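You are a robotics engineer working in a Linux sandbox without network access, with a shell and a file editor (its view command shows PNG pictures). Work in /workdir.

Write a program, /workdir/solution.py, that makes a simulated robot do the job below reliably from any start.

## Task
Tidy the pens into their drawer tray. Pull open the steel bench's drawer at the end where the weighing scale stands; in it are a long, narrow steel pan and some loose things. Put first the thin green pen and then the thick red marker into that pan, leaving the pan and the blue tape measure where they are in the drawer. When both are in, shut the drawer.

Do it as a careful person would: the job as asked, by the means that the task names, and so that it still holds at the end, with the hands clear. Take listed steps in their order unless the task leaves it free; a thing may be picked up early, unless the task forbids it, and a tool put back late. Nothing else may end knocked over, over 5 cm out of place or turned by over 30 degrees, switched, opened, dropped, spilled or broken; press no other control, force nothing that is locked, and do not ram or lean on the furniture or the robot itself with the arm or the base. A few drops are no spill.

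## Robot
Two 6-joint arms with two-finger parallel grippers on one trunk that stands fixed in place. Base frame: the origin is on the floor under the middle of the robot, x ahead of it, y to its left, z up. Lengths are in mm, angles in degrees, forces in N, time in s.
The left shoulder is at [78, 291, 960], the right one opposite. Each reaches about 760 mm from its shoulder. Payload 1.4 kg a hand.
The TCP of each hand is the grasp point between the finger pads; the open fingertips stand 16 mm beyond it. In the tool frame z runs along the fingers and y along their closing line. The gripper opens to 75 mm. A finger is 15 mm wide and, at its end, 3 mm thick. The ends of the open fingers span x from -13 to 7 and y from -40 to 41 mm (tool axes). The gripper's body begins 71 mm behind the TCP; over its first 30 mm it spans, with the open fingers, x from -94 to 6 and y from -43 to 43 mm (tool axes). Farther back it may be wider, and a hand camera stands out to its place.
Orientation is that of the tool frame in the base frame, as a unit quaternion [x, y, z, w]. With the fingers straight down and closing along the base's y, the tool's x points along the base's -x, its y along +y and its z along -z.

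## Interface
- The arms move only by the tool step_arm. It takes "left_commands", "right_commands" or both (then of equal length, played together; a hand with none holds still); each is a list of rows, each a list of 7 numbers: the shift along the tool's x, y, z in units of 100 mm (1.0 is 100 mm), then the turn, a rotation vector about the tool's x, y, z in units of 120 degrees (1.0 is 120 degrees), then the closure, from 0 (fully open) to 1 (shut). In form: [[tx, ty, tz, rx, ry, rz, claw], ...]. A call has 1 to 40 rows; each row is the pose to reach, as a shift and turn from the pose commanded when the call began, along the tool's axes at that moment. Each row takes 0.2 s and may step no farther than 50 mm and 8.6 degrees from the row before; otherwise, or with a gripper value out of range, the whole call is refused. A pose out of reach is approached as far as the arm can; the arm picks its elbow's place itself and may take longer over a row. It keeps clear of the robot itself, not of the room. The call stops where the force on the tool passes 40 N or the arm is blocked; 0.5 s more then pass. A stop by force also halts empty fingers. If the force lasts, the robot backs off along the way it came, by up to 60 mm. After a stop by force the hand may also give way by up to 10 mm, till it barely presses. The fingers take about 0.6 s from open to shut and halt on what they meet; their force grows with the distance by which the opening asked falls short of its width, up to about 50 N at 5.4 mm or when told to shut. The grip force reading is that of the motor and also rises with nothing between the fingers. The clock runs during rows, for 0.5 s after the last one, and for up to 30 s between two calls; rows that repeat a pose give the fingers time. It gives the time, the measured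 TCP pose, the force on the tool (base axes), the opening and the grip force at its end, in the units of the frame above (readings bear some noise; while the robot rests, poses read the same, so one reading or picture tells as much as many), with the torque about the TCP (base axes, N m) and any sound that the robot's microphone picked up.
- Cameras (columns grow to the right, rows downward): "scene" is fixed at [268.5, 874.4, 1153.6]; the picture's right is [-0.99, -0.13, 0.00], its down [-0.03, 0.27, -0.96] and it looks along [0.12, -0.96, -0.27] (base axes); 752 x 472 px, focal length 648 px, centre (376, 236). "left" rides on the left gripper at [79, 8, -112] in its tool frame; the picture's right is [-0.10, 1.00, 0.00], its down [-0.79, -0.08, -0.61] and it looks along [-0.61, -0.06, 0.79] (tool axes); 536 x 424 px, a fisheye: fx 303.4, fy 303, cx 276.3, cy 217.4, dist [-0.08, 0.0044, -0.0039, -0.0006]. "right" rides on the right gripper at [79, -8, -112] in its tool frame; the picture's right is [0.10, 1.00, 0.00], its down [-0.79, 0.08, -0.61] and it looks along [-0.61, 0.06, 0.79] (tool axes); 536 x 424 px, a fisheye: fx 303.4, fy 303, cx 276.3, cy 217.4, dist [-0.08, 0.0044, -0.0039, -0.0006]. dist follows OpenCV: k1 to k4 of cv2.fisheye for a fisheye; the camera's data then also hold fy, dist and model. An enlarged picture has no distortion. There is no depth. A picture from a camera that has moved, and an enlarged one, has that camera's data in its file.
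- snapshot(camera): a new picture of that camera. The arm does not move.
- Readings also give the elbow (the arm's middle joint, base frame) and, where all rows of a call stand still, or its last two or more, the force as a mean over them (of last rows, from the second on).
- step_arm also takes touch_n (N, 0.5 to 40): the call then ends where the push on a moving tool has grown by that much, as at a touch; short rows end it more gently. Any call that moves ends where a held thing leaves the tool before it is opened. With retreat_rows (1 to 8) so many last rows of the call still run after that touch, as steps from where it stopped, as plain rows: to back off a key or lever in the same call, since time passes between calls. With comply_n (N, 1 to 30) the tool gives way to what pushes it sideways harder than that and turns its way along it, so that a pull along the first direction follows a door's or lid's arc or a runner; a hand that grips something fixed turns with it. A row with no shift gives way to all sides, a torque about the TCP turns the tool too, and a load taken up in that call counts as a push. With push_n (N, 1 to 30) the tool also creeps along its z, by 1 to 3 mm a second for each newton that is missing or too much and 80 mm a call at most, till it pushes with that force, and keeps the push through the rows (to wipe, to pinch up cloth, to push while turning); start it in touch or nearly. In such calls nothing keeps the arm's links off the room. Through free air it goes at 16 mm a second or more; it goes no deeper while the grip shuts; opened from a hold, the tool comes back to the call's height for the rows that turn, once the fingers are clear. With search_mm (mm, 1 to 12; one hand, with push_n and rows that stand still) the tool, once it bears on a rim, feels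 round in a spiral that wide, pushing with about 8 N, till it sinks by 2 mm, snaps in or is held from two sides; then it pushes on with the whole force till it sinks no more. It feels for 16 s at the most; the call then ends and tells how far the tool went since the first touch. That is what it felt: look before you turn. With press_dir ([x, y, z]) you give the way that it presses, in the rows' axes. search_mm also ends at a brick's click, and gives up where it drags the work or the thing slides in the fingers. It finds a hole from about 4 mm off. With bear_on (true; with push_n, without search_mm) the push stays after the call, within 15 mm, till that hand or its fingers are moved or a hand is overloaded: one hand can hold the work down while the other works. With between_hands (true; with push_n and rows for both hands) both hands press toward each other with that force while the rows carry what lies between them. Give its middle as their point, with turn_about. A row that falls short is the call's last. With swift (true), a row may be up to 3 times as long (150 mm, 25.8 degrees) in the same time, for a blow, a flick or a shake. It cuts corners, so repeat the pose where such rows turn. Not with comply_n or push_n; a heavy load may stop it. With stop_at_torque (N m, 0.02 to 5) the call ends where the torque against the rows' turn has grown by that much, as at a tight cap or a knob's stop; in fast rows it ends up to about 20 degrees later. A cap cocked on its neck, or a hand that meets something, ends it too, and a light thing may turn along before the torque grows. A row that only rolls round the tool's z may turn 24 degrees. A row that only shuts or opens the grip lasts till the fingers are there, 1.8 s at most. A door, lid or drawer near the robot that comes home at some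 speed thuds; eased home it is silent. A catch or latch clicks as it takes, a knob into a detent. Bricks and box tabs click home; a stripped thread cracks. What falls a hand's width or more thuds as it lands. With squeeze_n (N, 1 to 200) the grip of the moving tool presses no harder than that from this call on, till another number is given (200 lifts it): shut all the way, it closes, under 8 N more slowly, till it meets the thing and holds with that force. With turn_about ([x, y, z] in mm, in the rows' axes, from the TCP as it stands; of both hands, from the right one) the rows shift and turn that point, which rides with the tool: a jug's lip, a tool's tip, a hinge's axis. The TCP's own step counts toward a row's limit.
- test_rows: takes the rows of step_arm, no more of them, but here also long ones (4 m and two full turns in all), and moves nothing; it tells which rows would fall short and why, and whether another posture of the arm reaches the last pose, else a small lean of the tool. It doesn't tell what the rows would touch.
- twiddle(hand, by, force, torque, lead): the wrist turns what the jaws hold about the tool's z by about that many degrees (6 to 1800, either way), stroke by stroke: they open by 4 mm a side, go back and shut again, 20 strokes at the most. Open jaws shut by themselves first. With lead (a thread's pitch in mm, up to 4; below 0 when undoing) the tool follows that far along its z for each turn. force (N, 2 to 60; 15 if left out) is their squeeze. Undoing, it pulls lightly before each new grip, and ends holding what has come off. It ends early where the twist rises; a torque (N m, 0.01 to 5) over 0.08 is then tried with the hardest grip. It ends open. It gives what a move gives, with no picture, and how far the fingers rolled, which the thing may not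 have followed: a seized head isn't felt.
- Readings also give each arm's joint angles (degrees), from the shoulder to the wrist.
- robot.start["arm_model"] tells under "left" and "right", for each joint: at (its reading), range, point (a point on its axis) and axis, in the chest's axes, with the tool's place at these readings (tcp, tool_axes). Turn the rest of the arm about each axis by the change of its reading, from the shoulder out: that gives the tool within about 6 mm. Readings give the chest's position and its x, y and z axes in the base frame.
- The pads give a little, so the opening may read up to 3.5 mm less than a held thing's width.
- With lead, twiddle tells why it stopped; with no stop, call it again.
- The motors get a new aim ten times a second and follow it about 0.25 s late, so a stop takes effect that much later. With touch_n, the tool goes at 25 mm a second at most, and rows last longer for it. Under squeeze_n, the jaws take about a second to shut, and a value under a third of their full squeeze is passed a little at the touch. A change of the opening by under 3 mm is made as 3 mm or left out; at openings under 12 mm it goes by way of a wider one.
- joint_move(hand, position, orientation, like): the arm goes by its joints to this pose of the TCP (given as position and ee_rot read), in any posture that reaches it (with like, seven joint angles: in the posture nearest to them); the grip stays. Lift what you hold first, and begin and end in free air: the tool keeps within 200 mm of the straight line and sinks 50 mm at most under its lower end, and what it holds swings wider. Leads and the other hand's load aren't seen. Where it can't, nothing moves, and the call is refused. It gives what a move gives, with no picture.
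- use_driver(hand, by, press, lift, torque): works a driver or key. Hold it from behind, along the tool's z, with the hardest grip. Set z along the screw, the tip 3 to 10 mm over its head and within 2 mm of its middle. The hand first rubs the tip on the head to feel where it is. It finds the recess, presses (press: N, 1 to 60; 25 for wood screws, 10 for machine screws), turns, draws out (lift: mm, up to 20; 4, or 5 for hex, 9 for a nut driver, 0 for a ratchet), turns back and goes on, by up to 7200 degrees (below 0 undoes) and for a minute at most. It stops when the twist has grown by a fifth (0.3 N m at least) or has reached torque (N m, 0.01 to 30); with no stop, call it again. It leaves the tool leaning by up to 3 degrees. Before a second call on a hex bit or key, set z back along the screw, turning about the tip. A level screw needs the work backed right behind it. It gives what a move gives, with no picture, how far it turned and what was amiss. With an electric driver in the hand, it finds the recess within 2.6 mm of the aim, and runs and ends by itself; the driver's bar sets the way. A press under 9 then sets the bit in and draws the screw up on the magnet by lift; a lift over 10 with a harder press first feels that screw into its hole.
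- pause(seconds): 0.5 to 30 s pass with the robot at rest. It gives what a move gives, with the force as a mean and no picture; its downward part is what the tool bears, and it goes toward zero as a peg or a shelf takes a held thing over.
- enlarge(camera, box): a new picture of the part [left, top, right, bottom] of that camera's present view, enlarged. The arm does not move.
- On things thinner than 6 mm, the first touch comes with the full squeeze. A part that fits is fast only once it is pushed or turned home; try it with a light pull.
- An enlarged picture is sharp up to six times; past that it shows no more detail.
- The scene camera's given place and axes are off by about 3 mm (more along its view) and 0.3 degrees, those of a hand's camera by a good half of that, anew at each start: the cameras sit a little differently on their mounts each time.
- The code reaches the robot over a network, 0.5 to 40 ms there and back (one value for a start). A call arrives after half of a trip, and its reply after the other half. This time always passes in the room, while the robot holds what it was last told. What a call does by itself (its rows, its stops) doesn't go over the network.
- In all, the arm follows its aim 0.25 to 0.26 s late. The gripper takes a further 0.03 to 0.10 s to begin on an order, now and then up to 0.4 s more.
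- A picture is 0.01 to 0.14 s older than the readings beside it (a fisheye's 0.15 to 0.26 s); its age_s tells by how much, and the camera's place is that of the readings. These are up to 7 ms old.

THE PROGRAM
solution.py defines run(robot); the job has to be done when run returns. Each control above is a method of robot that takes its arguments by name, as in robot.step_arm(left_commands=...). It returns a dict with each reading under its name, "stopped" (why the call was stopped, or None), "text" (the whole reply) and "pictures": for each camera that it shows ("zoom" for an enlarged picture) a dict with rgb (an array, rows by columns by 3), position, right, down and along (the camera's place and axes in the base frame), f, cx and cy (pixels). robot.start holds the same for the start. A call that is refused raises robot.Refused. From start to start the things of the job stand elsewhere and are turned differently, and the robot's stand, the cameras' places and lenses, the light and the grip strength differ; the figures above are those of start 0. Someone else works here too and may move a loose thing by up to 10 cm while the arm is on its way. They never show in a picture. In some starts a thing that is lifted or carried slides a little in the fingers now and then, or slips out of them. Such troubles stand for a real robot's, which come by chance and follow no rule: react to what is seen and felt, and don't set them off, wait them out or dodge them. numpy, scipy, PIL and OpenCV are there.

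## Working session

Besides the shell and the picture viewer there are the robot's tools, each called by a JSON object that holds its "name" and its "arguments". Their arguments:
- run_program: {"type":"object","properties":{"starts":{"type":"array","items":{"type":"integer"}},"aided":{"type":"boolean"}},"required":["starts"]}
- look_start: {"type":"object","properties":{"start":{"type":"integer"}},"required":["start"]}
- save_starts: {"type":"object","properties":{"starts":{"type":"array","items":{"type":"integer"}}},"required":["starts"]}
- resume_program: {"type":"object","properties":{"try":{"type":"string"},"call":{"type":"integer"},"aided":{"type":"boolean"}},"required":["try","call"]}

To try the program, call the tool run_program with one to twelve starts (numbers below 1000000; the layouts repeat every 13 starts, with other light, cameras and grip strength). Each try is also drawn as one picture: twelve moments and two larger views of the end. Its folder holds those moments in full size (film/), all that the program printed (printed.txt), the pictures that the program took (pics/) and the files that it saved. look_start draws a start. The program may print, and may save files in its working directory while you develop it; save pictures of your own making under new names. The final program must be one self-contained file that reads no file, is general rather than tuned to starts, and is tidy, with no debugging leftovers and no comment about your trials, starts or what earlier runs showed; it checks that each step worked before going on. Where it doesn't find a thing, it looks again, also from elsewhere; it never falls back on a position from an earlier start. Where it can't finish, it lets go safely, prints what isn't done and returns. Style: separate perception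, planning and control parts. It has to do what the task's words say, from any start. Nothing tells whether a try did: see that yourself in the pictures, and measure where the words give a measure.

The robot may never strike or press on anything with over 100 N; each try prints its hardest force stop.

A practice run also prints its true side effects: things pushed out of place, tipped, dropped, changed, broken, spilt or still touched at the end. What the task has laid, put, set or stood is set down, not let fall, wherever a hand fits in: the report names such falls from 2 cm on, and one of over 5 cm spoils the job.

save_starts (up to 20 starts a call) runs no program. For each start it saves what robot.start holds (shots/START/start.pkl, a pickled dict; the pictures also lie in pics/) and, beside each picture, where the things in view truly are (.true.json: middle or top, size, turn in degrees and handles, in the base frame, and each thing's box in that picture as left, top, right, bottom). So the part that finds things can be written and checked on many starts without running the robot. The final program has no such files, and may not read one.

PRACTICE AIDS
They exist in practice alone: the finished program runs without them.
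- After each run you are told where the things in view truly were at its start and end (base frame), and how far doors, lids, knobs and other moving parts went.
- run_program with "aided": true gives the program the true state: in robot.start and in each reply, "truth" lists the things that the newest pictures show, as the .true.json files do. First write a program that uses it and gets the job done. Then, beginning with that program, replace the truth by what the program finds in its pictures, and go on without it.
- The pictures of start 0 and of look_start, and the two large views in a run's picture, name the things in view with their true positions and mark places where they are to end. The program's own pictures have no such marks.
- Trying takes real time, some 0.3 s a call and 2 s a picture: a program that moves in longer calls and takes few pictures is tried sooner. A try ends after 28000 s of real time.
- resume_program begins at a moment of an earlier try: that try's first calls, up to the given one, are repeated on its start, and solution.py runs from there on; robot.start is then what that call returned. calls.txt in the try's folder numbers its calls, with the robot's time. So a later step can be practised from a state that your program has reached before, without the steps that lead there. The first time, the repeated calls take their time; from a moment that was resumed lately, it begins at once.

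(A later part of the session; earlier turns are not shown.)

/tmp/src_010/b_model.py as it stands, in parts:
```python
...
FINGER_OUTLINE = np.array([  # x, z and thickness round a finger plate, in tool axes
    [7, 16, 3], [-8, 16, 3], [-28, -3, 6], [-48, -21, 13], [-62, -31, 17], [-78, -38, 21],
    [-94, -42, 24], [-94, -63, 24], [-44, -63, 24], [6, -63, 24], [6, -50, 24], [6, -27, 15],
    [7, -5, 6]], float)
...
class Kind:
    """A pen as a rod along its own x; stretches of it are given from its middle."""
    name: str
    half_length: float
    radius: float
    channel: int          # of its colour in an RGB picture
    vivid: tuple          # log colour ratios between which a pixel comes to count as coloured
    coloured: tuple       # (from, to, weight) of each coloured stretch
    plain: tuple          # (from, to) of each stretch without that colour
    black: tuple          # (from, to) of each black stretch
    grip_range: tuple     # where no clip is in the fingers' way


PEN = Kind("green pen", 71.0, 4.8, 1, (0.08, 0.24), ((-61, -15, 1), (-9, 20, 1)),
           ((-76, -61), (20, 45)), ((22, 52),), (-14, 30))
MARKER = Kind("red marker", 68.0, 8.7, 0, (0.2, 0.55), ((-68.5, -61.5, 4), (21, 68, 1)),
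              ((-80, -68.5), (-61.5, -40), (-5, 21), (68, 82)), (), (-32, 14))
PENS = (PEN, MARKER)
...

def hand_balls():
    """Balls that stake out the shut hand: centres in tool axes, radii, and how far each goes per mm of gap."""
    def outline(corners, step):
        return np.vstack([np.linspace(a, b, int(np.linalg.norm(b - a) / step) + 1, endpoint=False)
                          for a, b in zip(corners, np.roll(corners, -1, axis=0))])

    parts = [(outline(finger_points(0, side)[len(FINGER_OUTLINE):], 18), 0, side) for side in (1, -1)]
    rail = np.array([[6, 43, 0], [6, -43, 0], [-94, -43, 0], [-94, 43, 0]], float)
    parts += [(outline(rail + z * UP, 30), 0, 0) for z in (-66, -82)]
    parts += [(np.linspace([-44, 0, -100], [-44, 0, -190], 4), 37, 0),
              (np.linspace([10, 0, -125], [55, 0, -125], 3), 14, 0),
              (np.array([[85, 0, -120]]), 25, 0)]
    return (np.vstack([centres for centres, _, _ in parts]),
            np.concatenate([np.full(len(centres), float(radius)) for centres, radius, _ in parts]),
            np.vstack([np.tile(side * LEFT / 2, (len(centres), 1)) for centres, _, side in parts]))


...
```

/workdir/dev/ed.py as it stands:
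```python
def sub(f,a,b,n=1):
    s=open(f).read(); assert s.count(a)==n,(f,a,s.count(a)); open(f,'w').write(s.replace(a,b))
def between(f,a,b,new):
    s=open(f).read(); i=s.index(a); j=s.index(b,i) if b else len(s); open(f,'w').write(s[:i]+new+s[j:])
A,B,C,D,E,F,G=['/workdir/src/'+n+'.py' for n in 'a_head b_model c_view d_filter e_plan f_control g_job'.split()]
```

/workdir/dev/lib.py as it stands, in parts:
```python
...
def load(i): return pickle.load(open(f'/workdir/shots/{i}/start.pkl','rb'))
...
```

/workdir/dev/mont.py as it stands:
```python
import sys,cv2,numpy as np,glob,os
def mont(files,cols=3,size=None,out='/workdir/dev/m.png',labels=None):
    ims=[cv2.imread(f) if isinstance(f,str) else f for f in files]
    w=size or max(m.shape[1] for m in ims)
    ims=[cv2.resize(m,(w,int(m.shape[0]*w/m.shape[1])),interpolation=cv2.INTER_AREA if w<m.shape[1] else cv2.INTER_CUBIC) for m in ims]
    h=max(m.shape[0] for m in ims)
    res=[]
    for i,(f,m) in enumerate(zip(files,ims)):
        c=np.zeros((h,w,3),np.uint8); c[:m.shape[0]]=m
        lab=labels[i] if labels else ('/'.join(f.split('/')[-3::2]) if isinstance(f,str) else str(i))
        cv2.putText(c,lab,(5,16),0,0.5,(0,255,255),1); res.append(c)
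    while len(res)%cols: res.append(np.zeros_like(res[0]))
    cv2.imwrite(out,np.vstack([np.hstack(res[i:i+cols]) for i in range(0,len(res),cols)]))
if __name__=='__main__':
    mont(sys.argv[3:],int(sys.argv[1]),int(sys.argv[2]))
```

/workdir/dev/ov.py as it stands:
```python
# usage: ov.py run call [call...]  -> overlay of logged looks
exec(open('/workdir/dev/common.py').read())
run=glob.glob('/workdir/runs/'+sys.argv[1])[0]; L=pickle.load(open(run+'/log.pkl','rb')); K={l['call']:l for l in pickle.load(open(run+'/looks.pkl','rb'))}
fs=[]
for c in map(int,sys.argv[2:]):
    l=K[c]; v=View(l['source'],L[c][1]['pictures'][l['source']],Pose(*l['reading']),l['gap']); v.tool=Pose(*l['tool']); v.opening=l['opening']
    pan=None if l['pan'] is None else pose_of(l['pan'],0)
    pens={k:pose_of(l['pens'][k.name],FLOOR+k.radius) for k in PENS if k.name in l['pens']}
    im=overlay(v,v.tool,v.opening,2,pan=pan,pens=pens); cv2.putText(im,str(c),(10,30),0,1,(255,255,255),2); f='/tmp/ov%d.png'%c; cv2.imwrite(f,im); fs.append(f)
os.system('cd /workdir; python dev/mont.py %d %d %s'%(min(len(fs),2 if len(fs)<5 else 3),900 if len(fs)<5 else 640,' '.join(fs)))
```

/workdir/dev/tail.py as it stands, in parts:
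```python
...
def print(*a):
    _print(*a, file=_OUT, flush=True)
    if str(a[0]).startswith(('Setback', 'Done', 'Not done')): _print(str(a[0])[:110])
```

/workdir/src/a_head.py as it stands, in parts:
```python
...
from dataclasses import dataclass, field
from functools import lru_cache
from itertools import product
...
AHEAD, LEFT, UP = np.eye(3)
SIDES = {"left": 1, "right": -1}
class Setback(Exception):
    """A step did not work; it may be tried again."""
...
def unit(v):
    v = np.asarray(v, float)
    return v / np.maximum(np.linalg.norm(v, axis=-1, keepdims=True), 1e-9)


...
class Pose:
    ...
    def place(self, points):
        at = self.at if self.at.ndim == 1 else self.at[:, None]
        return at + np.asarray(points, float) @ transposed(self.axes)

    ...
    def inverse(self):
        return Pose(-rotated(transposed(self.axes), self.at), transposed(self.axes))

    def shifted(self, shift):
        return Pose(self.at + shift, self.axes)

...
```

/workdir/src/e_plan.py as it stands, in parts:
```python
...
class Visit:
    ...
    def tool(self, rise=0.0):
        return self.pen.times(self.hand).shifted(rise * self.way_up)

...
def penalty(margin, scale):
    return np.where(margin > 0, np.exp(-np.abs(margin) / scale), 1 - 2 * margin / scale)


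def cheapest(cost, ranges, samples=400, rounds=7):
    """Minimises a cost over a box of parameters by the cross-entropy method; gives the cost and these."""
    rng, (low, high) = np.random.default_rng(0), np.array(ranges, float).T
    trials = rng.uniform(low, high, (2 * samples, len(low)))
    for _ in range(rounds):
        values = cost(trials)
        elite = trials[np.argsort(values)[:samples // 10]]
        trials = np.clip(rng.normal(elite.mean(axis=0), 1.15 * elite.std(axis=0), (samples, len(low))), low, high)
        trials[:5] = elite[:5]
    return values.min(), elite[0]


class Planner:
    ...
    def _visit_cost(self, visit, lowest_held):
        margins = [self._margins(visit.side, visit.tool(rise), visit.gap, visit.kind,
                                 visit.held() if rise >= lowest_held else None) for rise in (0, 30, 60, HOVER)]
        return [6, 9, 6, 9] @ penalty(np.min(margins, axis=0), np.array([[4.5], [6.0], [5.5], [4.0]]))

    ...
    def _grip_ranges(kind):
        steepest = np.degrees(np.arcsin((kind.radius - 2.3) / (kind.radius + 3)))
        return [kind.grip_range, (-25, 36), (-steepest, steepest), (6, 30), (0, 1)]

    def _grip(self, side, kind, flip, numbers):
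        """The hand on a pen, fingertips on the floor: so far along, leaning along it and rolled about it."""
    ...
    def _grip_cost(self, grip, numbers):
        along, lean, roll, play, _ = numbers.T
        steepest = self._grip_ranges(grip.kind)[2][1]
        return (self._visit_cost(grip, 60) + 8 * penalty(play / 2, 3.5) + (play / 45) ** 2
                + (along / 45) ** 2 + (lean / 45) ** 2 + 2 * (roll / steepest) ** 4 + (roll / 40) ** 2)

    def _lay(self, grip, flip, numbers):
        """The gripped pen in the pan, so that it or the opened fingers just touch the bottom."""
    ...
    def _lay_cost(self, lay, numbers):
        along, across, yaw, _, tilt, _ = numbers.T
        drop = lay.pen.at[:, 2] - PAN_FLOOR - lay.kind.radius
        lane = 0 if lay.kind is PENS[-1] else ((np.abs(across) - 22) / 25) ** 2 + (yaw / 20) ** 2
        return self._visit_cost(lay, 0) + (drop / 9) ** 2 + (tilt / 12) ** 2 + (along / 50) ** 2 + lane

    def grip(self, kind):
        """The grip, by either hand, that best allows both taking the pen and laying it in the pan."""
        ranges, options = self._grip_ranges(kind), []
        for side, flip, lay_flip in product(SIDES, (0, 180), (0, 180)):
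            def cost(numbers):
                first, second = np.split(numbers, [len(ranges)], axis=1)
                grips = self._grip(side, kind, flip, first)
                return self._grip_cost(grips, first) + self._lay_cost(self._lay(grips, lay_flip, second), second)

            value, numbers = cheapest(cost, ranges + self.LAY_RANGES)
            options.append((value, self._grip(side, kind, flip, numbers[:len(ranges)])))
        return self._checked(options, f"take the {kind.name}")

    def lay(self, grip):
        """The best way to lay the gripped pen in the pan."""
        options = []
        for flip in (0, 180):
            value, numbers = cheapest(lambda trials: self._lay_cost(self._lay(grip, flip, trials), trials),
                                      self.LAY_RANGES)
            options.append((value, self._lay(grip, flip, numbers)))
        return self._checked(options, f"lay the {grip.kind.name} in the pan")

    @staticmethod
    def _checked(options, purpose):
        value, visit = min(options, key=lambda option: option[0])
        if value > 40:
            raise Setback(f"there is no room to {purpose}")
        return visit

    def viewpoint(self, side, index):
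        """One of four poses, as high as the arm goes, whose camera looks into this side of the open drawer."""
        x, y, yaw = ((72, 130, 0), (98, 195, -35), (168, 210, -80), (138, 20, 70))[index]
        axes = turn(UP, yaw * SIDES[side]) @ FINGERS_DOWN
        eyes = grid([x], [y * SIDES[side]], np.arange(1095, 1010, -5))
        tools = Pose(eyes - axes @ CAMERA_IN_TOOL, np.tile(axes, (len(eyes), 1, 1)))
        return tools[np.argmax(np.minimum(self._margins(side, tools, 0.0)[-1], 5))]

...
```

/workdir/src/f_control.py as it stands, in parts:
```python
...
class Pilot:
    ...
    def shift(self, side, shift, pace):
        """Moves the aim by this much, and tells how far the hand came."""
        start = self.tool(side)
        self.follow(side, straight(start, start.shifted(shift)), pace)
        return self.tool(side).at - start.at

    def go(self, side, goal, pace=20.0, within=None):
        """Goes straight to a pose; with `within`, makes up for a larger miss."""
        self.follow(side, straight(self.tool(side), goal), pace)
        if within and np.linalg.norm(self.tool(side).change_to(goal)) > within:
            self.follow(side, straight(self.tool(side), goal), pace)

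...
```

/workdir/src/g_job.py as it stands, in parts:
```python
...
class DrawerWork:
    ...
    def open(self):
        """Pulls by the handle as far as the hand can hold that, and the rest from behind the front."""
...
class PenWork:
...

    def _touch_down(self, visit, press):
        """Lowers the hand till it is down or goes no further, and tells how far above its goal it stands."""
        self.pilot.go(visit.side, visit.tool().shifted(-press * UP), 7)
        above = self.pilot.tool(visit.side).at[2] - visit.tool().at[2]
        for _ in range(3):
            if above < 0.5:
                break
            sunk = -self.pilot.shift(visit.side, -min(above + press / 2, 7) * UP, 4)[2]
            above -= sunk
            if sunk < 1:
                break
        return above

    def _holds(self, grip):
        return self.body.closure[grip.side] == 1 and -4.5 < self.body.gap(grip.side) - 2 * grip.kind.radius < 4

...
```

```bash
cd /workdir && sed -n '/plan left green/,/gap left 0/p' runs/011_start37/detail.txt | head -20| cut -c1-200; python - <<'E'
import pickle
for r,i in (('011_start28',49),('011_start30',50),('011_start38',51)):
    L=pickle.load(open(f'/workdir/runs/{r}/log.pkl','rb')); print(L[i][1]['text'][:900]); print()
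E
grep -B3 -A1 "held thing" runs/010_start8/printed.txt runs/009_start3/printed.txt | cut -c1-200; python dev/ov.py 011_start37 46 48
```

```text
    plan left green pen pen [ 257.9  170.9 -132.7] along 36 z [-42.   3. -91.] gap 29 margins [43.4 21.8 29.3 18.6]
 42   move right t 88 to [ -45.4 -380.1  985.6] miss [ 4.8 -2.1 -1.1 -0.4 -0.1  0.6] F [ 2.  -1.3  0.4] gap 0.0
 43   gap left 29 -> 29.4 force 0
 44   move left t 94 to [214.  126.7 848.2] miss [ 2.5 -0.   4.4 -0.7 -0.2 -0.3] F [-7.   5.1 -0.6] gap 29.4
 45 look left sc 25 0.82 0.00 op 380.4 (true 380.0) yaw 0.3 err [ 9.8  3.4 -3.6  4.3 -0.3  2.   1.6  0.5 -0.6  0.   0.5 -0.1] at [216.1 140.9 846.3]
      green pen 0.98 seen 1.00 [ 260.   172.7 -133.6] true [ 256.  172. -133.]
 46   move left t 96 to [229.1 141.6 781.2] miss [-0.1 -2.2 -0.9  0.1  0.1  0.1] F [-6.   2.9  1.6] gap 29.4
 47 look left sc 15 0.84 0.00 op 381.0 (true 380.0) yaw 0.3 err [12.3  1.9 -4.9  4.8  0.   2.   2.6 -0.5 -1.4  0.2  0.8  0.2] at [233.6 137.5 778. ]
      green pen 0.96 seen 1.00 [ 263.1  173.4 -133.8] true [ 256.  172. -133.]
 48   move left t 98 to [233.8 143.9 773.2] miss [-2.9  3.4 -9.1  1.   0.8  0.6] F [ 4.  -2.6 -1.5] gap 29.4
 49   move left t 99 to [233.8 143.9 773.2] miss [-0.8  1.4 -2.7 -0.1 -0.1 -0.1] F [ 3.5 -2.4 -2.4] gap 29.4
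 50   move left t 101 to [237.9 147.7 749.2] miss [ 2.5 -2.  12.6 -0.5 -1.1 -0.1] F [-3.6  2.   0.9] gap 29.4
 51   move left t 102 to [240.3 145.7 754.8] miss [ 1.8  0.   2.5 -0.2 -0.2 -0. ] F [-3.5  1.4  2.1] gap 29.4
 52   move left t 104 to [242.2 145.7 751.2] miss [ 0.5 -0.5  0.4 -0.  -0.   0.1] F [-3.3  1.1  1.9] gap 29.4
 53   gap left 0 -> 8.5 force 35
    plan left green pen pen [252.8 -76.9 110.2] along 36 z [-42.   3. -91.] gap 21 margins [21.8 26.5 24.6 15.5]
 55   move left t 114 to [225.  -33.3 851.9] miss [ 4.1  1.   5.3  0.3 -0.6  0.7] F [ 2.7 -1.5  0.3] gap 8.5
 56 look left sc 50 0.72 0.00 op 382.5 (true 380.0) yaw 0.3 err [13.6  2.3 -5.5  5.3  0.   1.7  1.6  1.6 -1.2  0.1  0.3  0.1] at [229.8 -28.4 855.6]
      pan 28 0.63 [239.6 -94.6 112.7] true [240. -94. -68.]
      red marker 0.00 seen 0.00 [164.3 156.8  83.1] true [166. 152.  83.]
t: 101.2
left_position: [247.9, 429.4, 989.2]
left_ee_rot: [-0.261, 0.965, 0.0, -0.003]
left_wrist_force: [0.4, -0.1, 0.5]
left_ft_torque: [0.0, -0.04, 0.0]
left_finger_gap: 75.0
left_grasp_force: 0.0
left_joint angles: [-33.8, 0.2, 0.0, 102.3, 77.7, 90.1, -3.7]
left_elbow: [78.0, 311.9, 1223.8]
right_position: [471.1, 101.3, 825.5]
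right_ee_rot: [0.926, -0.336, -0.029, -0.169]
right_wrist_force: [-0.3, 0.9, 0.0]
right_ft_torque: [-0.01, 0.03, 0.01]
right_finger_gap: 0.0
right_grasp_force: 0.1
right_joint angles: [45.5, 61.1, 0.0, 48.9, 53.4, 79.0, -93.1]
right_elbow: [236.0, -121.2, 1088.1]
right joints allow a turn about the tool's z of: [30.0, -20.0]
chest position: [0.0, -0.1, 960.1]
chest axes: [[1.0, 0.0, 0.0], [0.0, 1.0, 0.0], [0.0, 0.0, 1.0]]
stopped in row 8 (right hand): the held thing left the tool; the commanded pose is now the measured one

t: 103.5
left_position: [507.0, 130.6, 791.3]
left_ee_rot: [-0.14, 0.972, 0.111, 0.152]
left_wrist_force: [-0.4, 0.5, -0.3]
left_ft_torque: [0.0, 0.01, 0.0]
left_finger_gap: 0.0
left_grasp_force: 15.5
left_joint angles: [24.5, 55.1, 0.0, 66.6, 50.1, 110.2, 39.5]
left_elbow: [275.1, 202.0, 1111.1]
right_position: [255.9, -429.5, 989.3]
right_ee_rot: [0.255, 0.967, -0.001, -0.002]
right_wrist_force: [-0.5, 0.1, -0.9]
right_ft_torque: [-0.01, -0.02, 0.02]
right_finger_gap: 0.0
right_grasp_force: 43.0
right_joint angles: [-32.8, 1.7, 0.0, 100.8, 77.8, 90.2, -3.2]
right_elbow: [83.1, -314.9, 1223.9]
left joints allow a turn about the tool's z of: [160.0, -80.0]
chest position: [-0.1, -0.1, 960.1]
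chest axes: [[1.0, 0.0, 0.0], [0.0, 1.0, 0.0], [0.0, 0.0, 1.0]]
stopped in row 6 (left hand): the held thing left the tool; the commanded pose is now the measured one

t: 102.6
left_position: [471.1, 80.4, 834.7]
left_ee_rot: [-0.445, 0.878, 0.072, 0.163]
left_wrist_force: [-0.1, 0.0, -0.2]
left_ft_torque: [-0.02, 0.02, 0.01]
left_finger_gap: 0.0
left_grasp_force: 0.1
left_joint angles: [30.2, 46.7, 0.0, 71.1, 58.8, 110.3, 83.2]
left_elbow: [242.8, 193.3, 1141.1]
right_position: [253.6, -432.7, 990.9]
right_ee_rot: [0.253, 0.967, -0.004, 0.003]
right_wrist_force: [-0.2, 0.0, 1.1]
right_ft_torque: [-0.04, -0.01, -0.01]
right_finger_gap: 0.0
right_grasp_force: 35.4
right_joint angles: [-33.4, 1.0, 0.0, 101.1, 77.5, 90.3, -4.1]
right_elbow: [79.9, -313.0, 1224.0]
left joints allow a turn about the tool's z of: [210.0, -30.0]
chest position: [-0.2, 0.1, 960.0]
chest axes: [[1.0, 0.0, 0.0], [0.0, 1.0, 0.0], [0.0, 0.0, 1.0]]
stopped in row 10 (left hand): the held thing left the tool; the commanded pose is now the measured one

runs/010_start8/printed.txt- 47   move left t 94 to [220.  143.1 773.2] miss [-0.1  0.2 -0.4  0.3  0.1  0.3] F [-3.4  1.5  0.2] gap 40.0
runs/010_start8/printed.txt- 48   move left t 96 to [220.9 146.8 749.2] miss [ 1.2  0.2  0.9  0.  -0.1 -0.1] F [-0.6 -0.5  1.4] gap 40.0
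runs/010_start8/printed.txt- 49   gap left 0 -> 11.3 force 22
runs/010_start8/printed.txt:   ! 50 stopped in row 11 (left hand): the held thing left the tool; the commanded pose is now the measured one []
runs/010_start8/printed.txt- 51   gap left 40 -> 40.0 force 0
runs/010_start8/printed.txt- 52   move left t 104 to [216.7 128.8 848.2] miss [ 0.   1.1 -5.7  0.4  0.3 -0.1] F [ 6.3 -3.8 -0.7] gap 40.0
runs/010_start8/printed.txt:Setback: the left arm stopped (stopped in row 11 (left hand): the held thing left the tool; the commanded pose is now the measured one)
runs/010_start8/printed.txt- 53   gap left 75 -> 75.1 force 0
--
runs/009_start3/printed.txt- 64   move right t 123 to [147.4 165.8 776.7] miss [ 1.1  1.3  0.3  0.2 -0.2 -0.1] F [1.  0.4 0.5] gap 43.6
runs/009_start3/printed.txt- 65   move right t 125 to [142.5 177.8 752.7] miss [-0.5 -1.1  4.6  0.1  0.6 -0.1] F [2.2 0.5 1.8] gap 43.6
runs/009_start3/printed.txt- 66   gap right 0 -> 15.8 force 21
runs/009_start3/printed.txt:   ! 67 stopped in row 11 (right hand): the held thing left the tool; the commanded pose is now the measured one []
runs/009_start3/printed.txt- 68   gap right 44 -> 43.6 force 0
runs/009_start3/printed.txt- 69   move right t 133 to [165.8 120.8 851.7] miss [ -3.2  -1.6 -12.2  -1.4   1.    0.1] F [ 3.7  1.7 -1.8] gap 43.6
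runs/009_start3/printed.txt:Setback: the right arm stopped (stopped in row 11 (right hand): the held thing left the tool; the commanded pose is now the measured one)
runs/009_start3/printed.txt- 70   gap right 75 -> 74.9 force 0Traceback (most recent call last):
  File "/workdir/dev/ov.py", line 6, in <module>
    l=K[c]; v=View(l['source'],L[c][1]['pictures'][l['source']],Pose(*l['reading']),l['gap']); v.tool=Pose(*l['tool']); v.opening=l['opening']
      ~^^^
KeyError: 46
```

```bash
cd /workdir && cat dev/ov.py; python - <<'E'
import pickle,cv2,numpy as np
ims=[]
for r,i,s in (('011_start28',44,'right'),('011_start38',46,'left'),('011_start37',47,'left'),('011_start30',46,'left')):
    L=pickle.load(open(f'/workdir/runs/{r}/log.pkl','rb')); im=L[i][1]['pictures'][s]['rgb']
    ims.append(cv2.resize(im[40:340,130:430],None,fx=2.2,fy=2.2,interpolation=cv2.INTER_CUBIC))
cv2.imwrite('dev/m.png',np.vstack([np.hstack(ims[:2]),np.hstack(ims[2:])])[...,::-1])
E
```

```text
# usage: ov.py run call [call...]  -> overlay of logged looks
exec(open('/workdir/dev/common.py').read())
run=glob.glob('/workdir/runs/'+sys.argv[1])[0]; L=pickle.load(open(run+'/log.pkl','rb')); K={l['call']:l for l in pickle.load(open(run+'/looks.pkl','rb'))}
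fs=[]
for c in map(int,sys.argv[2:]):
    l=K[c]; v=View(l['source'],L[c][1]['pictures'][l['source']],Pose(*l['reading']),l['gap']); v.tool=Pose(*l['tool']); v.opening=l['opening']
    pan=None if l['pan'] is None else pose_of(l['pan'],0)
    pens={k:pose_of(l['pens'][k.name],FLOOR+k.radius) for k in PENS if k.name in l['pens']}
    im=overlay(v,v.tool,v.opening,2,pan=pan,pens=pens); cv2.putText(im,str(c),(10,30),0,1,(255,255,255),2); f='/tmp/ov%d.png'%c; cv2.imwrite(f,im); fs.append(f)
os.system('cd /workdir; python dev/mont.py %d %d %s'%(min(len(fs),2 if len(fs)<5 else 3),900 if len(fs)<5 else 640,' '.join(fs)))
```

View /workdir/dev/m.png

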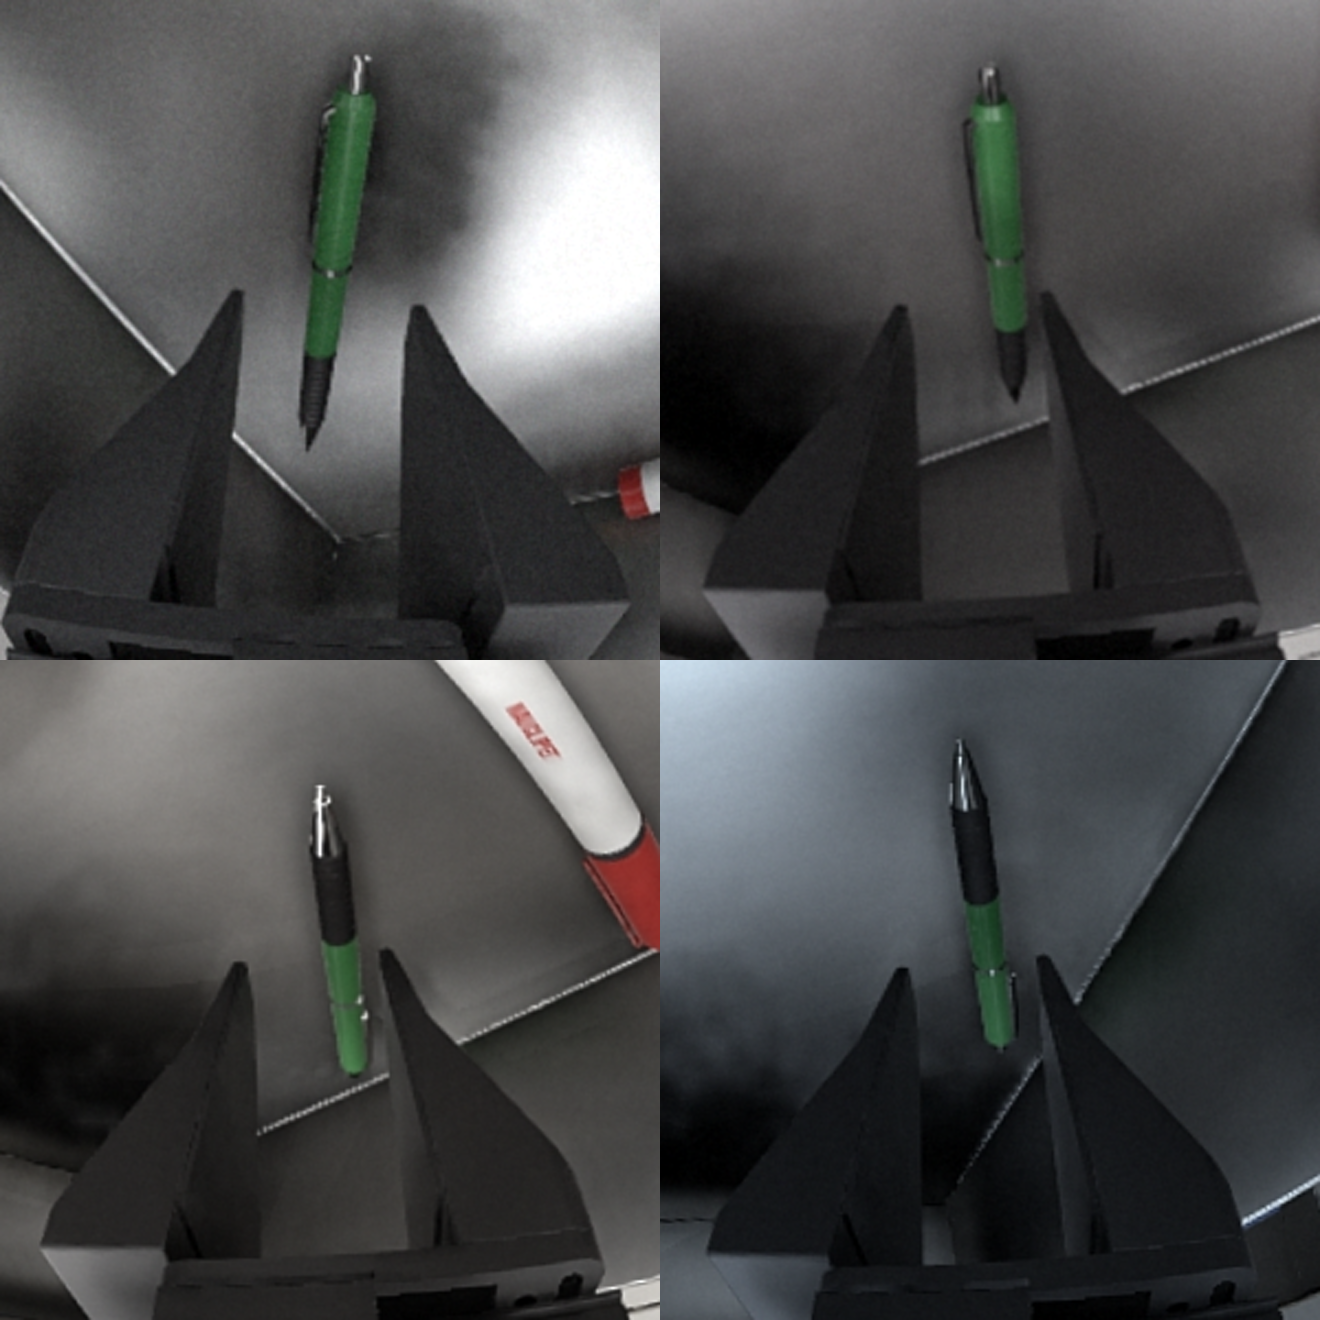

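```bash
cd /workdir && cat dev/t17.py dev/common.py | head -80; python - <<'E'
exec(open('dev/ed.py').read())
sub(B,'''    grip_range: tuple     # where no clip is in the fingers' way
''','''    grip_range: tuple     # where it may be gripped
    clip: float           # where the clip or cap begins, on which a finger would get a poor hold
''')
sub(B,"((22, 52),), (-14, 30))","((22, 52),), (-10, 32), -19.0)")
sub(B,"(), (-32, 14))","(), (-34, 12), 21.0)")
sub(B,'''def hand_balls():''','''def beside_fingertips(points):
    """How far points in tool axes lie outside the two edges that run up from the fingertips."""
    front, heel, upper = FINGER_OUTLINE[:3, :2]
    outwards = unit(upper - heel) @ [[0, -1], [1, 0]]
    return np.maximum(points[..., 0] - front[0], (points[..., ::2] - heel) @ outwards)


def hand_balls():''')
sub(E,'''        return (self._visit_cost(grip, 60) + 8 * penalty(play / 2, 3.5) + (play / 45) ** 2
''','''        off_clip = beside_fingertips(grip.hand.inverse().place([grip.kind.clip * AHEAD])[:, 0])
        return (self._visit_cost(grip, 60) + 5 * penalty(off_clip, 3.0) + 8 * penalty(play / 2, 3.5) + (play / 45) ** 2
''')
E
python - <<'E'
exec(open('/workdir/src/a_head.py').read()+open('/workdir/src/b_model.py').read())
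print(beside_fingertips(np.array([[0,0,11.],[10,0,11],[-20,0,11],[-13,0,11]])))
E
```

```text
exec(open('/workdir/dev/common.py').read())
from multiprocessing import Pool
st=pickle.load(open('/workdir/shots/0/start.pkl','rb'))
arms={s:Kinematics(st,s) for s in SIDES}
LAY={0:((626,0),(164,-100,-90),(213,129,65),(119,113,-65)),1:((626,-50),(212,-61,-72),(274,221,-14),(98,171,-86)),2:((676,-50),(281,-82,-84),(178,166,139),(75,45,-86)),
3:((626,-50),(238,-116,-29),(221,77,157),(132,188,169)),4:((676,-50),(164,-107,-90),(250,194,-160),(111,133,97)),5:((626,-100),(145,-80,-90),(273,127,-20),(116,154,106)),
6:((626,-50),(219,-129,2),(245,133,-52),(94,103,-71)),7:((676,-100),(203,-155,179),(257,161,-10),(104,148,-75)),8:((626,-50),(164,-104,-90),(228,161,70),(116,164,101)),
9:((626,-50),(239,-131,-167),(256,155,83),(98,138,111)),10:((676,-100),(164,-102,-90),(261,104,164),(127,175,-120)),11:((676,-50),(240,-94,-68),(256,172,-133),(166,152,83)),12:((626,-50),(210,-103,117),(261,159,54),(139,139,67))}
def describe(P,v,low):
    ms=[P._margins(v.side,v.tool(r)[None],v.gap,v.kind,v.held() if r>=low else None) for r in (0,30,60,HOVER)]
    t=v.tool(); 
    return '%s tilt %2.0f gap %.0f room %s spare %s way %s'%(v.side[0],np.degrees(np.arccos(-t.axes[2,2])),v.gap,np.min(ms,axis=0)[:3,0].round(),np.min(ms,axis=0)[3,0].round(),v.way_up[:2])
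def job(k):
    H,pan,pen,mk=LAY[k]; loc=Locator(arms,H); loc.drawer_moved(float(sys.argv[1]),0)
    C=Contents(pose_of(np.array(pan,float),0),np.array([400,-95,770.]),{PEN:pose_of(np.array(pen,float),740.3),MARKER:pose_of(np.array(mk,float),744.2)})
    P=Planner(arms,loc,C); out=[]
    for kind in PENS:
        t0=time.time()
        try:
            g=P.grip(kind); l=P.lay(g)
        except Setback as e: out.append('%d %s'%(k,e)); continue
        r=P.route(g.side,g.tool(HOVER),l.tool(HOVER),2*kind.radius,g); *room,spare=P._margins(g.side,r,2*kind.radius,kind,g.held()); room=np.array(room)
        loc_=C.pan.inverse().times(l.pen)
        out.append('%2d %s s %3.0f %s | %s at %s drop %.0f | route room %.0f spare %.0f top %.0f turn %.0f t%.1f'%(k,kind.name[-3:],g.hand.at[0],describe(P,g,60),describe(P,l,0),place_of(loc_).round(),l.pen.at[2]-PAN_FLOOR-kind.radius,room.min(),spare.min(),r.at[:,2].max(),np.linalg.norm(r[0].change_to(r[-1])[3:]),time.time()-t0))
        C.pens[kind]=pose_of(place_of(l.pen),PAN_FLOOR+kind.radius)
    return '\n'.join(out)
if __name__=='__main__':
    rng=np.random.default_rng(0); a=arms['left']
    for s in SIDES:
        rp=Pose(np.array([st[s+'_position']]),Rot.from_quat([st[s+'_ee_rot']]).as_matrix()); q,sp=arms[s].inverse(rp); print(q,st[s+'_joint angles'],sp,rotation_vector(arms[s].orientations(q)@transposed(rp.axes)),rp.place(arms[s].wrist_motors(rp)))
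        print('rest',arms[s].inverse(resting_pose(s)[None]))
    print([arms['right'].inverse(p[None]) for p in front_viewpoints()],[p.at for p in front_viewpoints()], len(Planner.RADII))
    with Pool(2) as p:
        for o in p.imap(job,LAY): print(o,flush=True)
import sys,glob,pickle,time,os
os.environ['OMP_NUM_THREADS']='1'; os.environ['OPENBLAS_NUM_THREADS']='1'
sys.path.insert(0,'/workdir/dev')
from mont import mont
for f in sorted(glob.glob('/workdir/src/*.py')): exec(compile(open(f).read(),f,'exec'))
cv2.setNumThreads(1)
np.set_printoptions(precision=1, suppress=True, linewidth=220)
def shots(run,pat=''):
    L=pickle.load(open(f'/workdir/runs/{run}/log.pkl','rb')); last=None; T={}
    for n,o in L:
        for t in o.get('truth') or []:
            T[t['name']]=dict(t)
            if t['name']=='tool drawer': now=t['now']
        for t in o.get('truth') or []: T[t['name']]['at_now']=now
    d=T['tool drawer']; H=np.array([d['handles'][0][0]+d['now'],d['handles'][0][1],0])
    for n,o in L:
        if 'left_position' in o: last=o
        if n.startswith('snapshot') and pat in n:
            h=list(o['pictures'])[0]
            if h=='scene': continue
            rp=Pose(np.array(last[h+'_position']),Rot.from_quat(last[h+'_ee_rot']).as_matrix())
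            op=[t for t in o['truth'] if t['name']=='tool drawer'][0]['now']
            v=View(h,o['pictures'][h],rp,last[h+'_finger_gap']); v.tool=rp.shifted(-H+op*AHEAD); v.force=np.array(last[h+'_wrist_force'])
            v.name=run+':'+n[9:]; v.side=h; v.read=rp; v.H=H; v.q=np.array(last[h+'_joint angles'])[[0,1,3,4,5,6]]; v.start=L[0][1]
            v.opening=op
            v.truth={k:(np.array(t['centre'])-H+t['at_now']*AHEAD,t['yaw']) for k,t in T.items() if 'yaw' in t}
            yield v
def draw(im,v,P,col,scale,tool=None):
    uv=(v.project(P,tool)+.5)*scale-.5
    cv2.polylines(im,[(uv*16).astype(np.int32)],False,col,1,cv2.LINE_AA,4)
def overlay(v,tool,opening,scale=1,gamma=.7,pan=None,pens={}):
    im=cv2.resize((255*(v.rgb[:,:,::-1]/255.)**gamma).astype(np.uint8),None,fx=scale,fy=scale,interpolation=cv2.INTER_CUBIC)
    m=furniture_match(v,tool,opening,8,Contents(pan,None,pens)); hits,seen=m.hits(np.zeros(7))
    for e,h,s in zip(m.ends,hits,seen):
        if s: draw(im,v,np.linspace(e[0],e[1],5)[1:-1],(0,255,0) if h>.3 else (0,0,255),scale,tool)
    for k,p in pens.items():
        L,r=k.half_length,k.radius+3
        draw(im,v,p.place([[-L,-r,0],[0,-r,0],[L,-r,0],[L+8,0,0],[L,r,0],[0,r,0],[-L,r,0],[-L,-r,0]]),(255,0,255),scale,tool)
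    return im
def yaw_of(p): return np.degrees(np.arctan2(p.axes[1,0],p.axes[0,0]))
RUNS=[os.path.basename(r) for r in sorted(glob.glob('/workdir/runs/00[57]*')) if not r.endswith(('start6','start13'))]
[-7.          3.          4.63999638 -0.18124986]
```

```bash
cd /workdir && python - <<'E'
exec(open('dev/ed.py').read())
between(G,"    def _touch_down(self, visit, press):","    def _holds",'''    def _touch_down(self, visit, press):
        """Lowers the hand till it is there or goes no further, and tells how far above its goal it stands."""
        self.pilot.go(visit.side, visit.tool().shifted(-press * UP), 7)
        miss = self.pilot.tool(visit.side).at - visit.tool().at
        for _ in range(3):
            if miss[2] < 0.5 and np.hypot(*miss[:2]) < 3:
                break
            came = self.pilot.shift(visit.side, -np.r_[miss[:2], np.clip(miss[2] + press / 2, 0, 7)], 4)
            miss += came
            if np.linalg.norm(came) < 1:
                break
        return miss[2]

''')
between(E,"    def grip(self, kind):","    def viewpoint",'''    def grip(self, kind):
        """The grip, by either hand, that best allows both taking the pen and laying it in the pan."""
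        ranges = self._grip_ranges(kind)

        def cost(choice, numbers):
            (side, flip, lay_flip), (first, second) = choice, np.split(numbers, [len(ranges)], axis=1)
            grips = self._grip(side, kind, flip, first)
            return self._grip_cost(grips, first) + self._lay_cost(self._lay(grips, lay_flip, second), second)

        choice, numbers = self._best(cost, product(SIDES, (0, 180), (0, 180)), ranges + self.LAY_RANGES,
                                     f"take the {kind.name}")
        return self._grip(choice[0], kind, choice[1], numbers[:len(ranges)])

    def lay(self, grip):
        """The best way to lay the gripped pen in the pan."""
        def cost(flip, numbers):
            return self._lay_cost(self._lay(grip, flip, numbers), numbers)

        return self._lay(grip, *self._best(cost, (0, 180), self.LAY_RANGES, f"lay the {grip.kind.name} in the pan"))

    @staticmethod
    def _best(cost, choices, ranges, purpose):
        """The cheapest choice and its numbers: all are weighed roughly, and the best one thoroughly."""
        choice = min(choices, key=lambda choice: cheapest(partial(cost, choice), ranges, 400, 7)[0])
        value, numbers = cheapest(partial(cost, choice), ranges, 700, 14)
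        if value > 40:
            raise Setback(f"there is no room to {purpose}")
        return choice, numbers

''')
sub(E,"def cheapest(cost, ranges, samples=400, rounds=7):","def cheapest(cost, ranges, samples, rounds):")
sub(A,"from functools import lru_cache","from functools import lru_cache, partial")
E
sed -i "s/out.append('%2d %s s %3.0f %s/out.append('%2d %s clip %.0f s %3.0f %s/; s/%(k,kind.name\[-3:\],g.hand.at\[0\]/%(k,kind.name[-3:],beside_fingertips(g.hand.inverse().place([kind.clip*AHEAD]))[0],g.hand.at[0]/" dev/t17.py; time python dev/t17.py 380 | tail -26 | cut -c1-260
```

```text
 0 pen clip 13 s  -1 l tilt 14 gap 35 room [66. 26. 29.] spare 25.0 way [0. 0.] | l tilt 18 gap 21 room [23. 28. 32.] spare 21.0 way [-0.1  0.2] at [-3. 19. -1.] drop 3 | route room 46 spare 18 top 870 turn 156 t5.7
 0 ker clip 13 s -10 l tilt 13 gap 39 room [30. 13. 25.] spare 28.0 way [0.2 0.2] | l tilt 10 gap 28 room [14. 16. 21.] spare 14.0 way [-0.   0.2] at [-15. -15.  -3.] drop 5 | route room 38 spare 14 top 872 turn 31 t5.0
 1 pen clip 42 s  28 l tilt 23 gap 30 room [12.  9. 17.] spare 20.0 way [-0.3 -0.3] | l tilt 29 gap 21 room [25. 19. 19.] spare 13.0 way [-0.2  0.1] at [-16.  23.  -8.] drop 5 | route room 27 spare 14 top 857 turn 66 t5.8
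 1 ker clip 7 s  11 r tilt 25 gap 37 room [16.  9. 25.] spare 17.0 way [ 0.2 -0.4] | r tilt 21 gap 28 room [18. 20. 26.] spare 20.0 way [0. 0.] at [ -6. -16.  -6.] drop 3 | route room 36 spare 17 top 872 turn 9 t4.9
 2 pen clip 11 s  -4 r tilt 23 gap 32 room [53. 18. 47.] spare 12.0 way [ 0.  -0.4] | r tilt 22 gap 21 room [23. 25. 31.] spare 23.0 way [-0.2 -0.2] at [  -3.   20. -180.] drop 1 | route room 43 spare 15 top 871 turn 43 t5.0
 2 ker clip 5 s  14 r tilt 34 gap 23 room [-0.  6. 13.] spare 9.0 way [ 0.2 -0.2] | r tilt 22 gap 28 room [13. 14. 19.] spare 15.0 way [-0.1 -0.4] at [-11. -11.   5.] drop 5 | route room 21 spare 9 top 859 turn 33 t5.2
 3 pen clip 14 s  10 r tilt 11 gap 36 room [49. 30. 67.] spare 20.0 way [-0.2 -0.1] | r tilt 13 gap 21 room [25. 29. 34.] spare 46.0 way [-0.2 -0.1] at [   0.   17. -180.] drop 1 | route room 49 spare 20 top 869 turn 7 t5.1
 3 ker clip 27 s -19 r tilt 32 gap 46 room [35. 12. 13.] spare 9.0 way [ 0.2 -0.6] | r tilt 13 gap 28 room [13. 17. 16.] spare 16.0 way [0. 0.] at [ -20.   -9. -177.] drop 7 | route room 21 spare 11 top 864 turn 26 t5.1
 4 pen clip 36 s  33 l tilt 27 gap 32 room [38. 18. 29.] spare 25.0 way [-0.1 -0.1] | l tilt 29 gap 21 room [22. 23. 24.] spare 20.0 way [-0.1  0.1] at [-11.  20. 179.] drop 2 | route room 33 spare 18 top 871 turn 111 t4.8
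 4 ker clip 29 s -25 r tilt 25 gap 36 room [30. 15. 25.] spare 15.0 way [ 0.1 -0.2] | r tilt 22 gap 28 room [17. 17. 17.] spare 12.0 way [0. 0.] at [ 15. -15.   8.] drop 3 | route room 40 spare 9 top 897 turn 179 t5.0
 5 pen clip 14 s  -1 r tilt 21 gap 36 room [61. 36. 80.] spare 15.0 way [-0.2 -0. ] | r tilt 18 gap 21 room [24. 25. 33.] spare 34.0 way [ 0. -0.] at [ -1. -18. 180.] drop 2 | route room 41 spare 16 top 870 turn 110 t5.2
 5 ker clip 21 s -16 r tilt 23 gap 38 room [34. 16. 25.] spare 14.0 way [ 0.1 -0.1] | r tilt 21 gap 28 room [18. 23. 22.] spare 50.0 way [-0.1 -0.1] at [-14.  21. 176.] drop 2 | route room 29 spare 14 top 872 turn 31 t5.2
 6 pen clip 17 s   3 r tilt 16 gap 36 room [96. 38. 57.] spare 12.0 way [-0.2 -0.1] | r tilt 13 gap 21 room [24. 29. 31.] spare 38.0 way [-0.1 -0.2] at [-3. 18. -1.] drop 1 | route room 33 spare 16 top 851 turn 53 t5.1
 6 ker clip 8 s  10 r tilt 31 gap 30 room [16.  9. 16.] spare 9.0 way [ 0.2 -0.2] | r tilt 22 gap 28 room [20. 20. 21.] spare 51.0 way [-0.1  0. ] at [ 16. -21. 174.] drop 4 | route room 23 spare 9 top 874 turn 114 t5.2
 7 pen clip 16 s   0 r tilt 30 gap 36 room [62. 38. 71.] spare 10.0 way [-0.2 -0.1] | r tilt 27 gap 21 room [24. 19. 18.] spare 42.0 way [-0.  0.] at [-17.  19. 170.] drop 4 | route room 36 spare 13 top 855 turn 33 t5.2
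 7 ker clip 7 s  -6 r tilt 16 gap 36 room [18. 16. 20.] spare 6.0 way [ 0. -0.] | r tilt 15 gap 28 room [16. 22. 20.] spare 14.0 way [0. 0.] at [ 13. -22. 175.] drop 4 | route room 22 spare 6 top 855 turn 74 t5.2
 8 pen clip 6 s -10 l tilt 21 gap 30 room [62. 11. 28.] spare 15.0 way [-0.1 -0.2] | l tilt 25 gap 21 room [24. 19. 29.] spare 19.0 way [-0.1  0.2] at [-7. 18. -1.] drop 4 | route room 36 spare 10 top 871 turn 162 t5.2
 8 ker clip 21 s -17 r tilt 21 gap 36 room [33. 13. 27.] spare 13.0 way [ 0.2 -0.3] | r tilt 21 gap 28 room [17. 20. 19.] spare 13.0 way [0. 0.] at [ 15. -18.   8.] drop 2 | route room 20 spare 10 top 871 turn 178 t5.2
 9 pen clip 9 s  -8 r tilt 28 gap 35 room [69. 23. 42.] spare 13.0 way [-0.3 -0.4] | r tilt 21 gap 21 room [25. 19. 33.] spare 55.0 way [-0.1 -0. ] at [  -0.   18. -180.] drop 5 | route room 33 spare 28 top 856 turn 71 t5.2
 9 ker clip 43 s -39 r tilt 28 gap 36 room [26. 11. 20.] spare 11.0 way [ 0.2 -0.2] | r tilt 25 gap 28 room [17. 20. 20.] spare 55.0 way [-0.1 -0.1] at [ -17.  -21. -174.] drop 4 | route room 28 spare 11 top 858 turn 92 t5.1
10 pen clip 26 s  22 r tilt 23 gap 36 room [48. 29. 67.] spare 15.0 way [-0.3 -0.1] | r tilt 18 gap 21 room [27. 24. 27.] spare 17.0 way [0. 0.] at [   5.   17. -174.] drop 3 | route room 45 spare 17 top 871 turn 68 t5.1
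10 ker clip 22 s  -5 r tilt 32 gap 46 room [35. 11. 32.] spare 15.0 way [ 0.1 -0.5] | r tilt 22 gap 28 room [17. 19. 25.] spare 17.0 way [0. 0.] at [  11.  -17. -174.] drop 3 | route room 28 spare 14 top 898 turn 145 t5.2
11 pen clip 41 s  38 l tilt 25 gap 33 room [37. 22. 35.] spare 20.0 way [-0.3 -0.3] | l tilt 35 gap 21 room [19. 21. 23.] spare 14.0 way [-0.1  0.1] at [-12.  21. 175.] drop 6 | route room 34 spare 9 top 853 turn 121 t5.1
11 ker clip 25 s -21 r tilt 21 gap 44 room [49. 26. 33.] spare 19.0 way [-0.3 -0.2] | r tilt 15 gap 28 room [15. 18. 24.] spare 16.0 way [0. 0.] at [ -5. -14.  -5.] drop 1 | route room 30 spare 14 top 853 turn 157 t4.9
12 pen clip 7 s  -9 l tilt 22 gap 30 room [60. 13. 34.] spare 17.0 way [-0.1 -0.2] | l tilt 29 gap 21 room [23. 17. 17.] spare 15.0 way [-0.2  0.1] at [ 19. -18. 171.] drop 4 | route room 34 spare 13 top 853 turn 127 t5.1
12 ker clip 17 s -12 r tilt 19 gap 44 room [47. 24. 46.] spare 20.0 way [ 0.1 -0.3] | r tilt 17 gap 28 room [17. 22. 22.] spare 18.0 way [0. 0.] at [  8.  20. 175.] drop 0 | route room 34 spare 17 top 870 turn 136 t5.2
real	1m12.264s
user	1m54.882s
sys	0m18.644s
```

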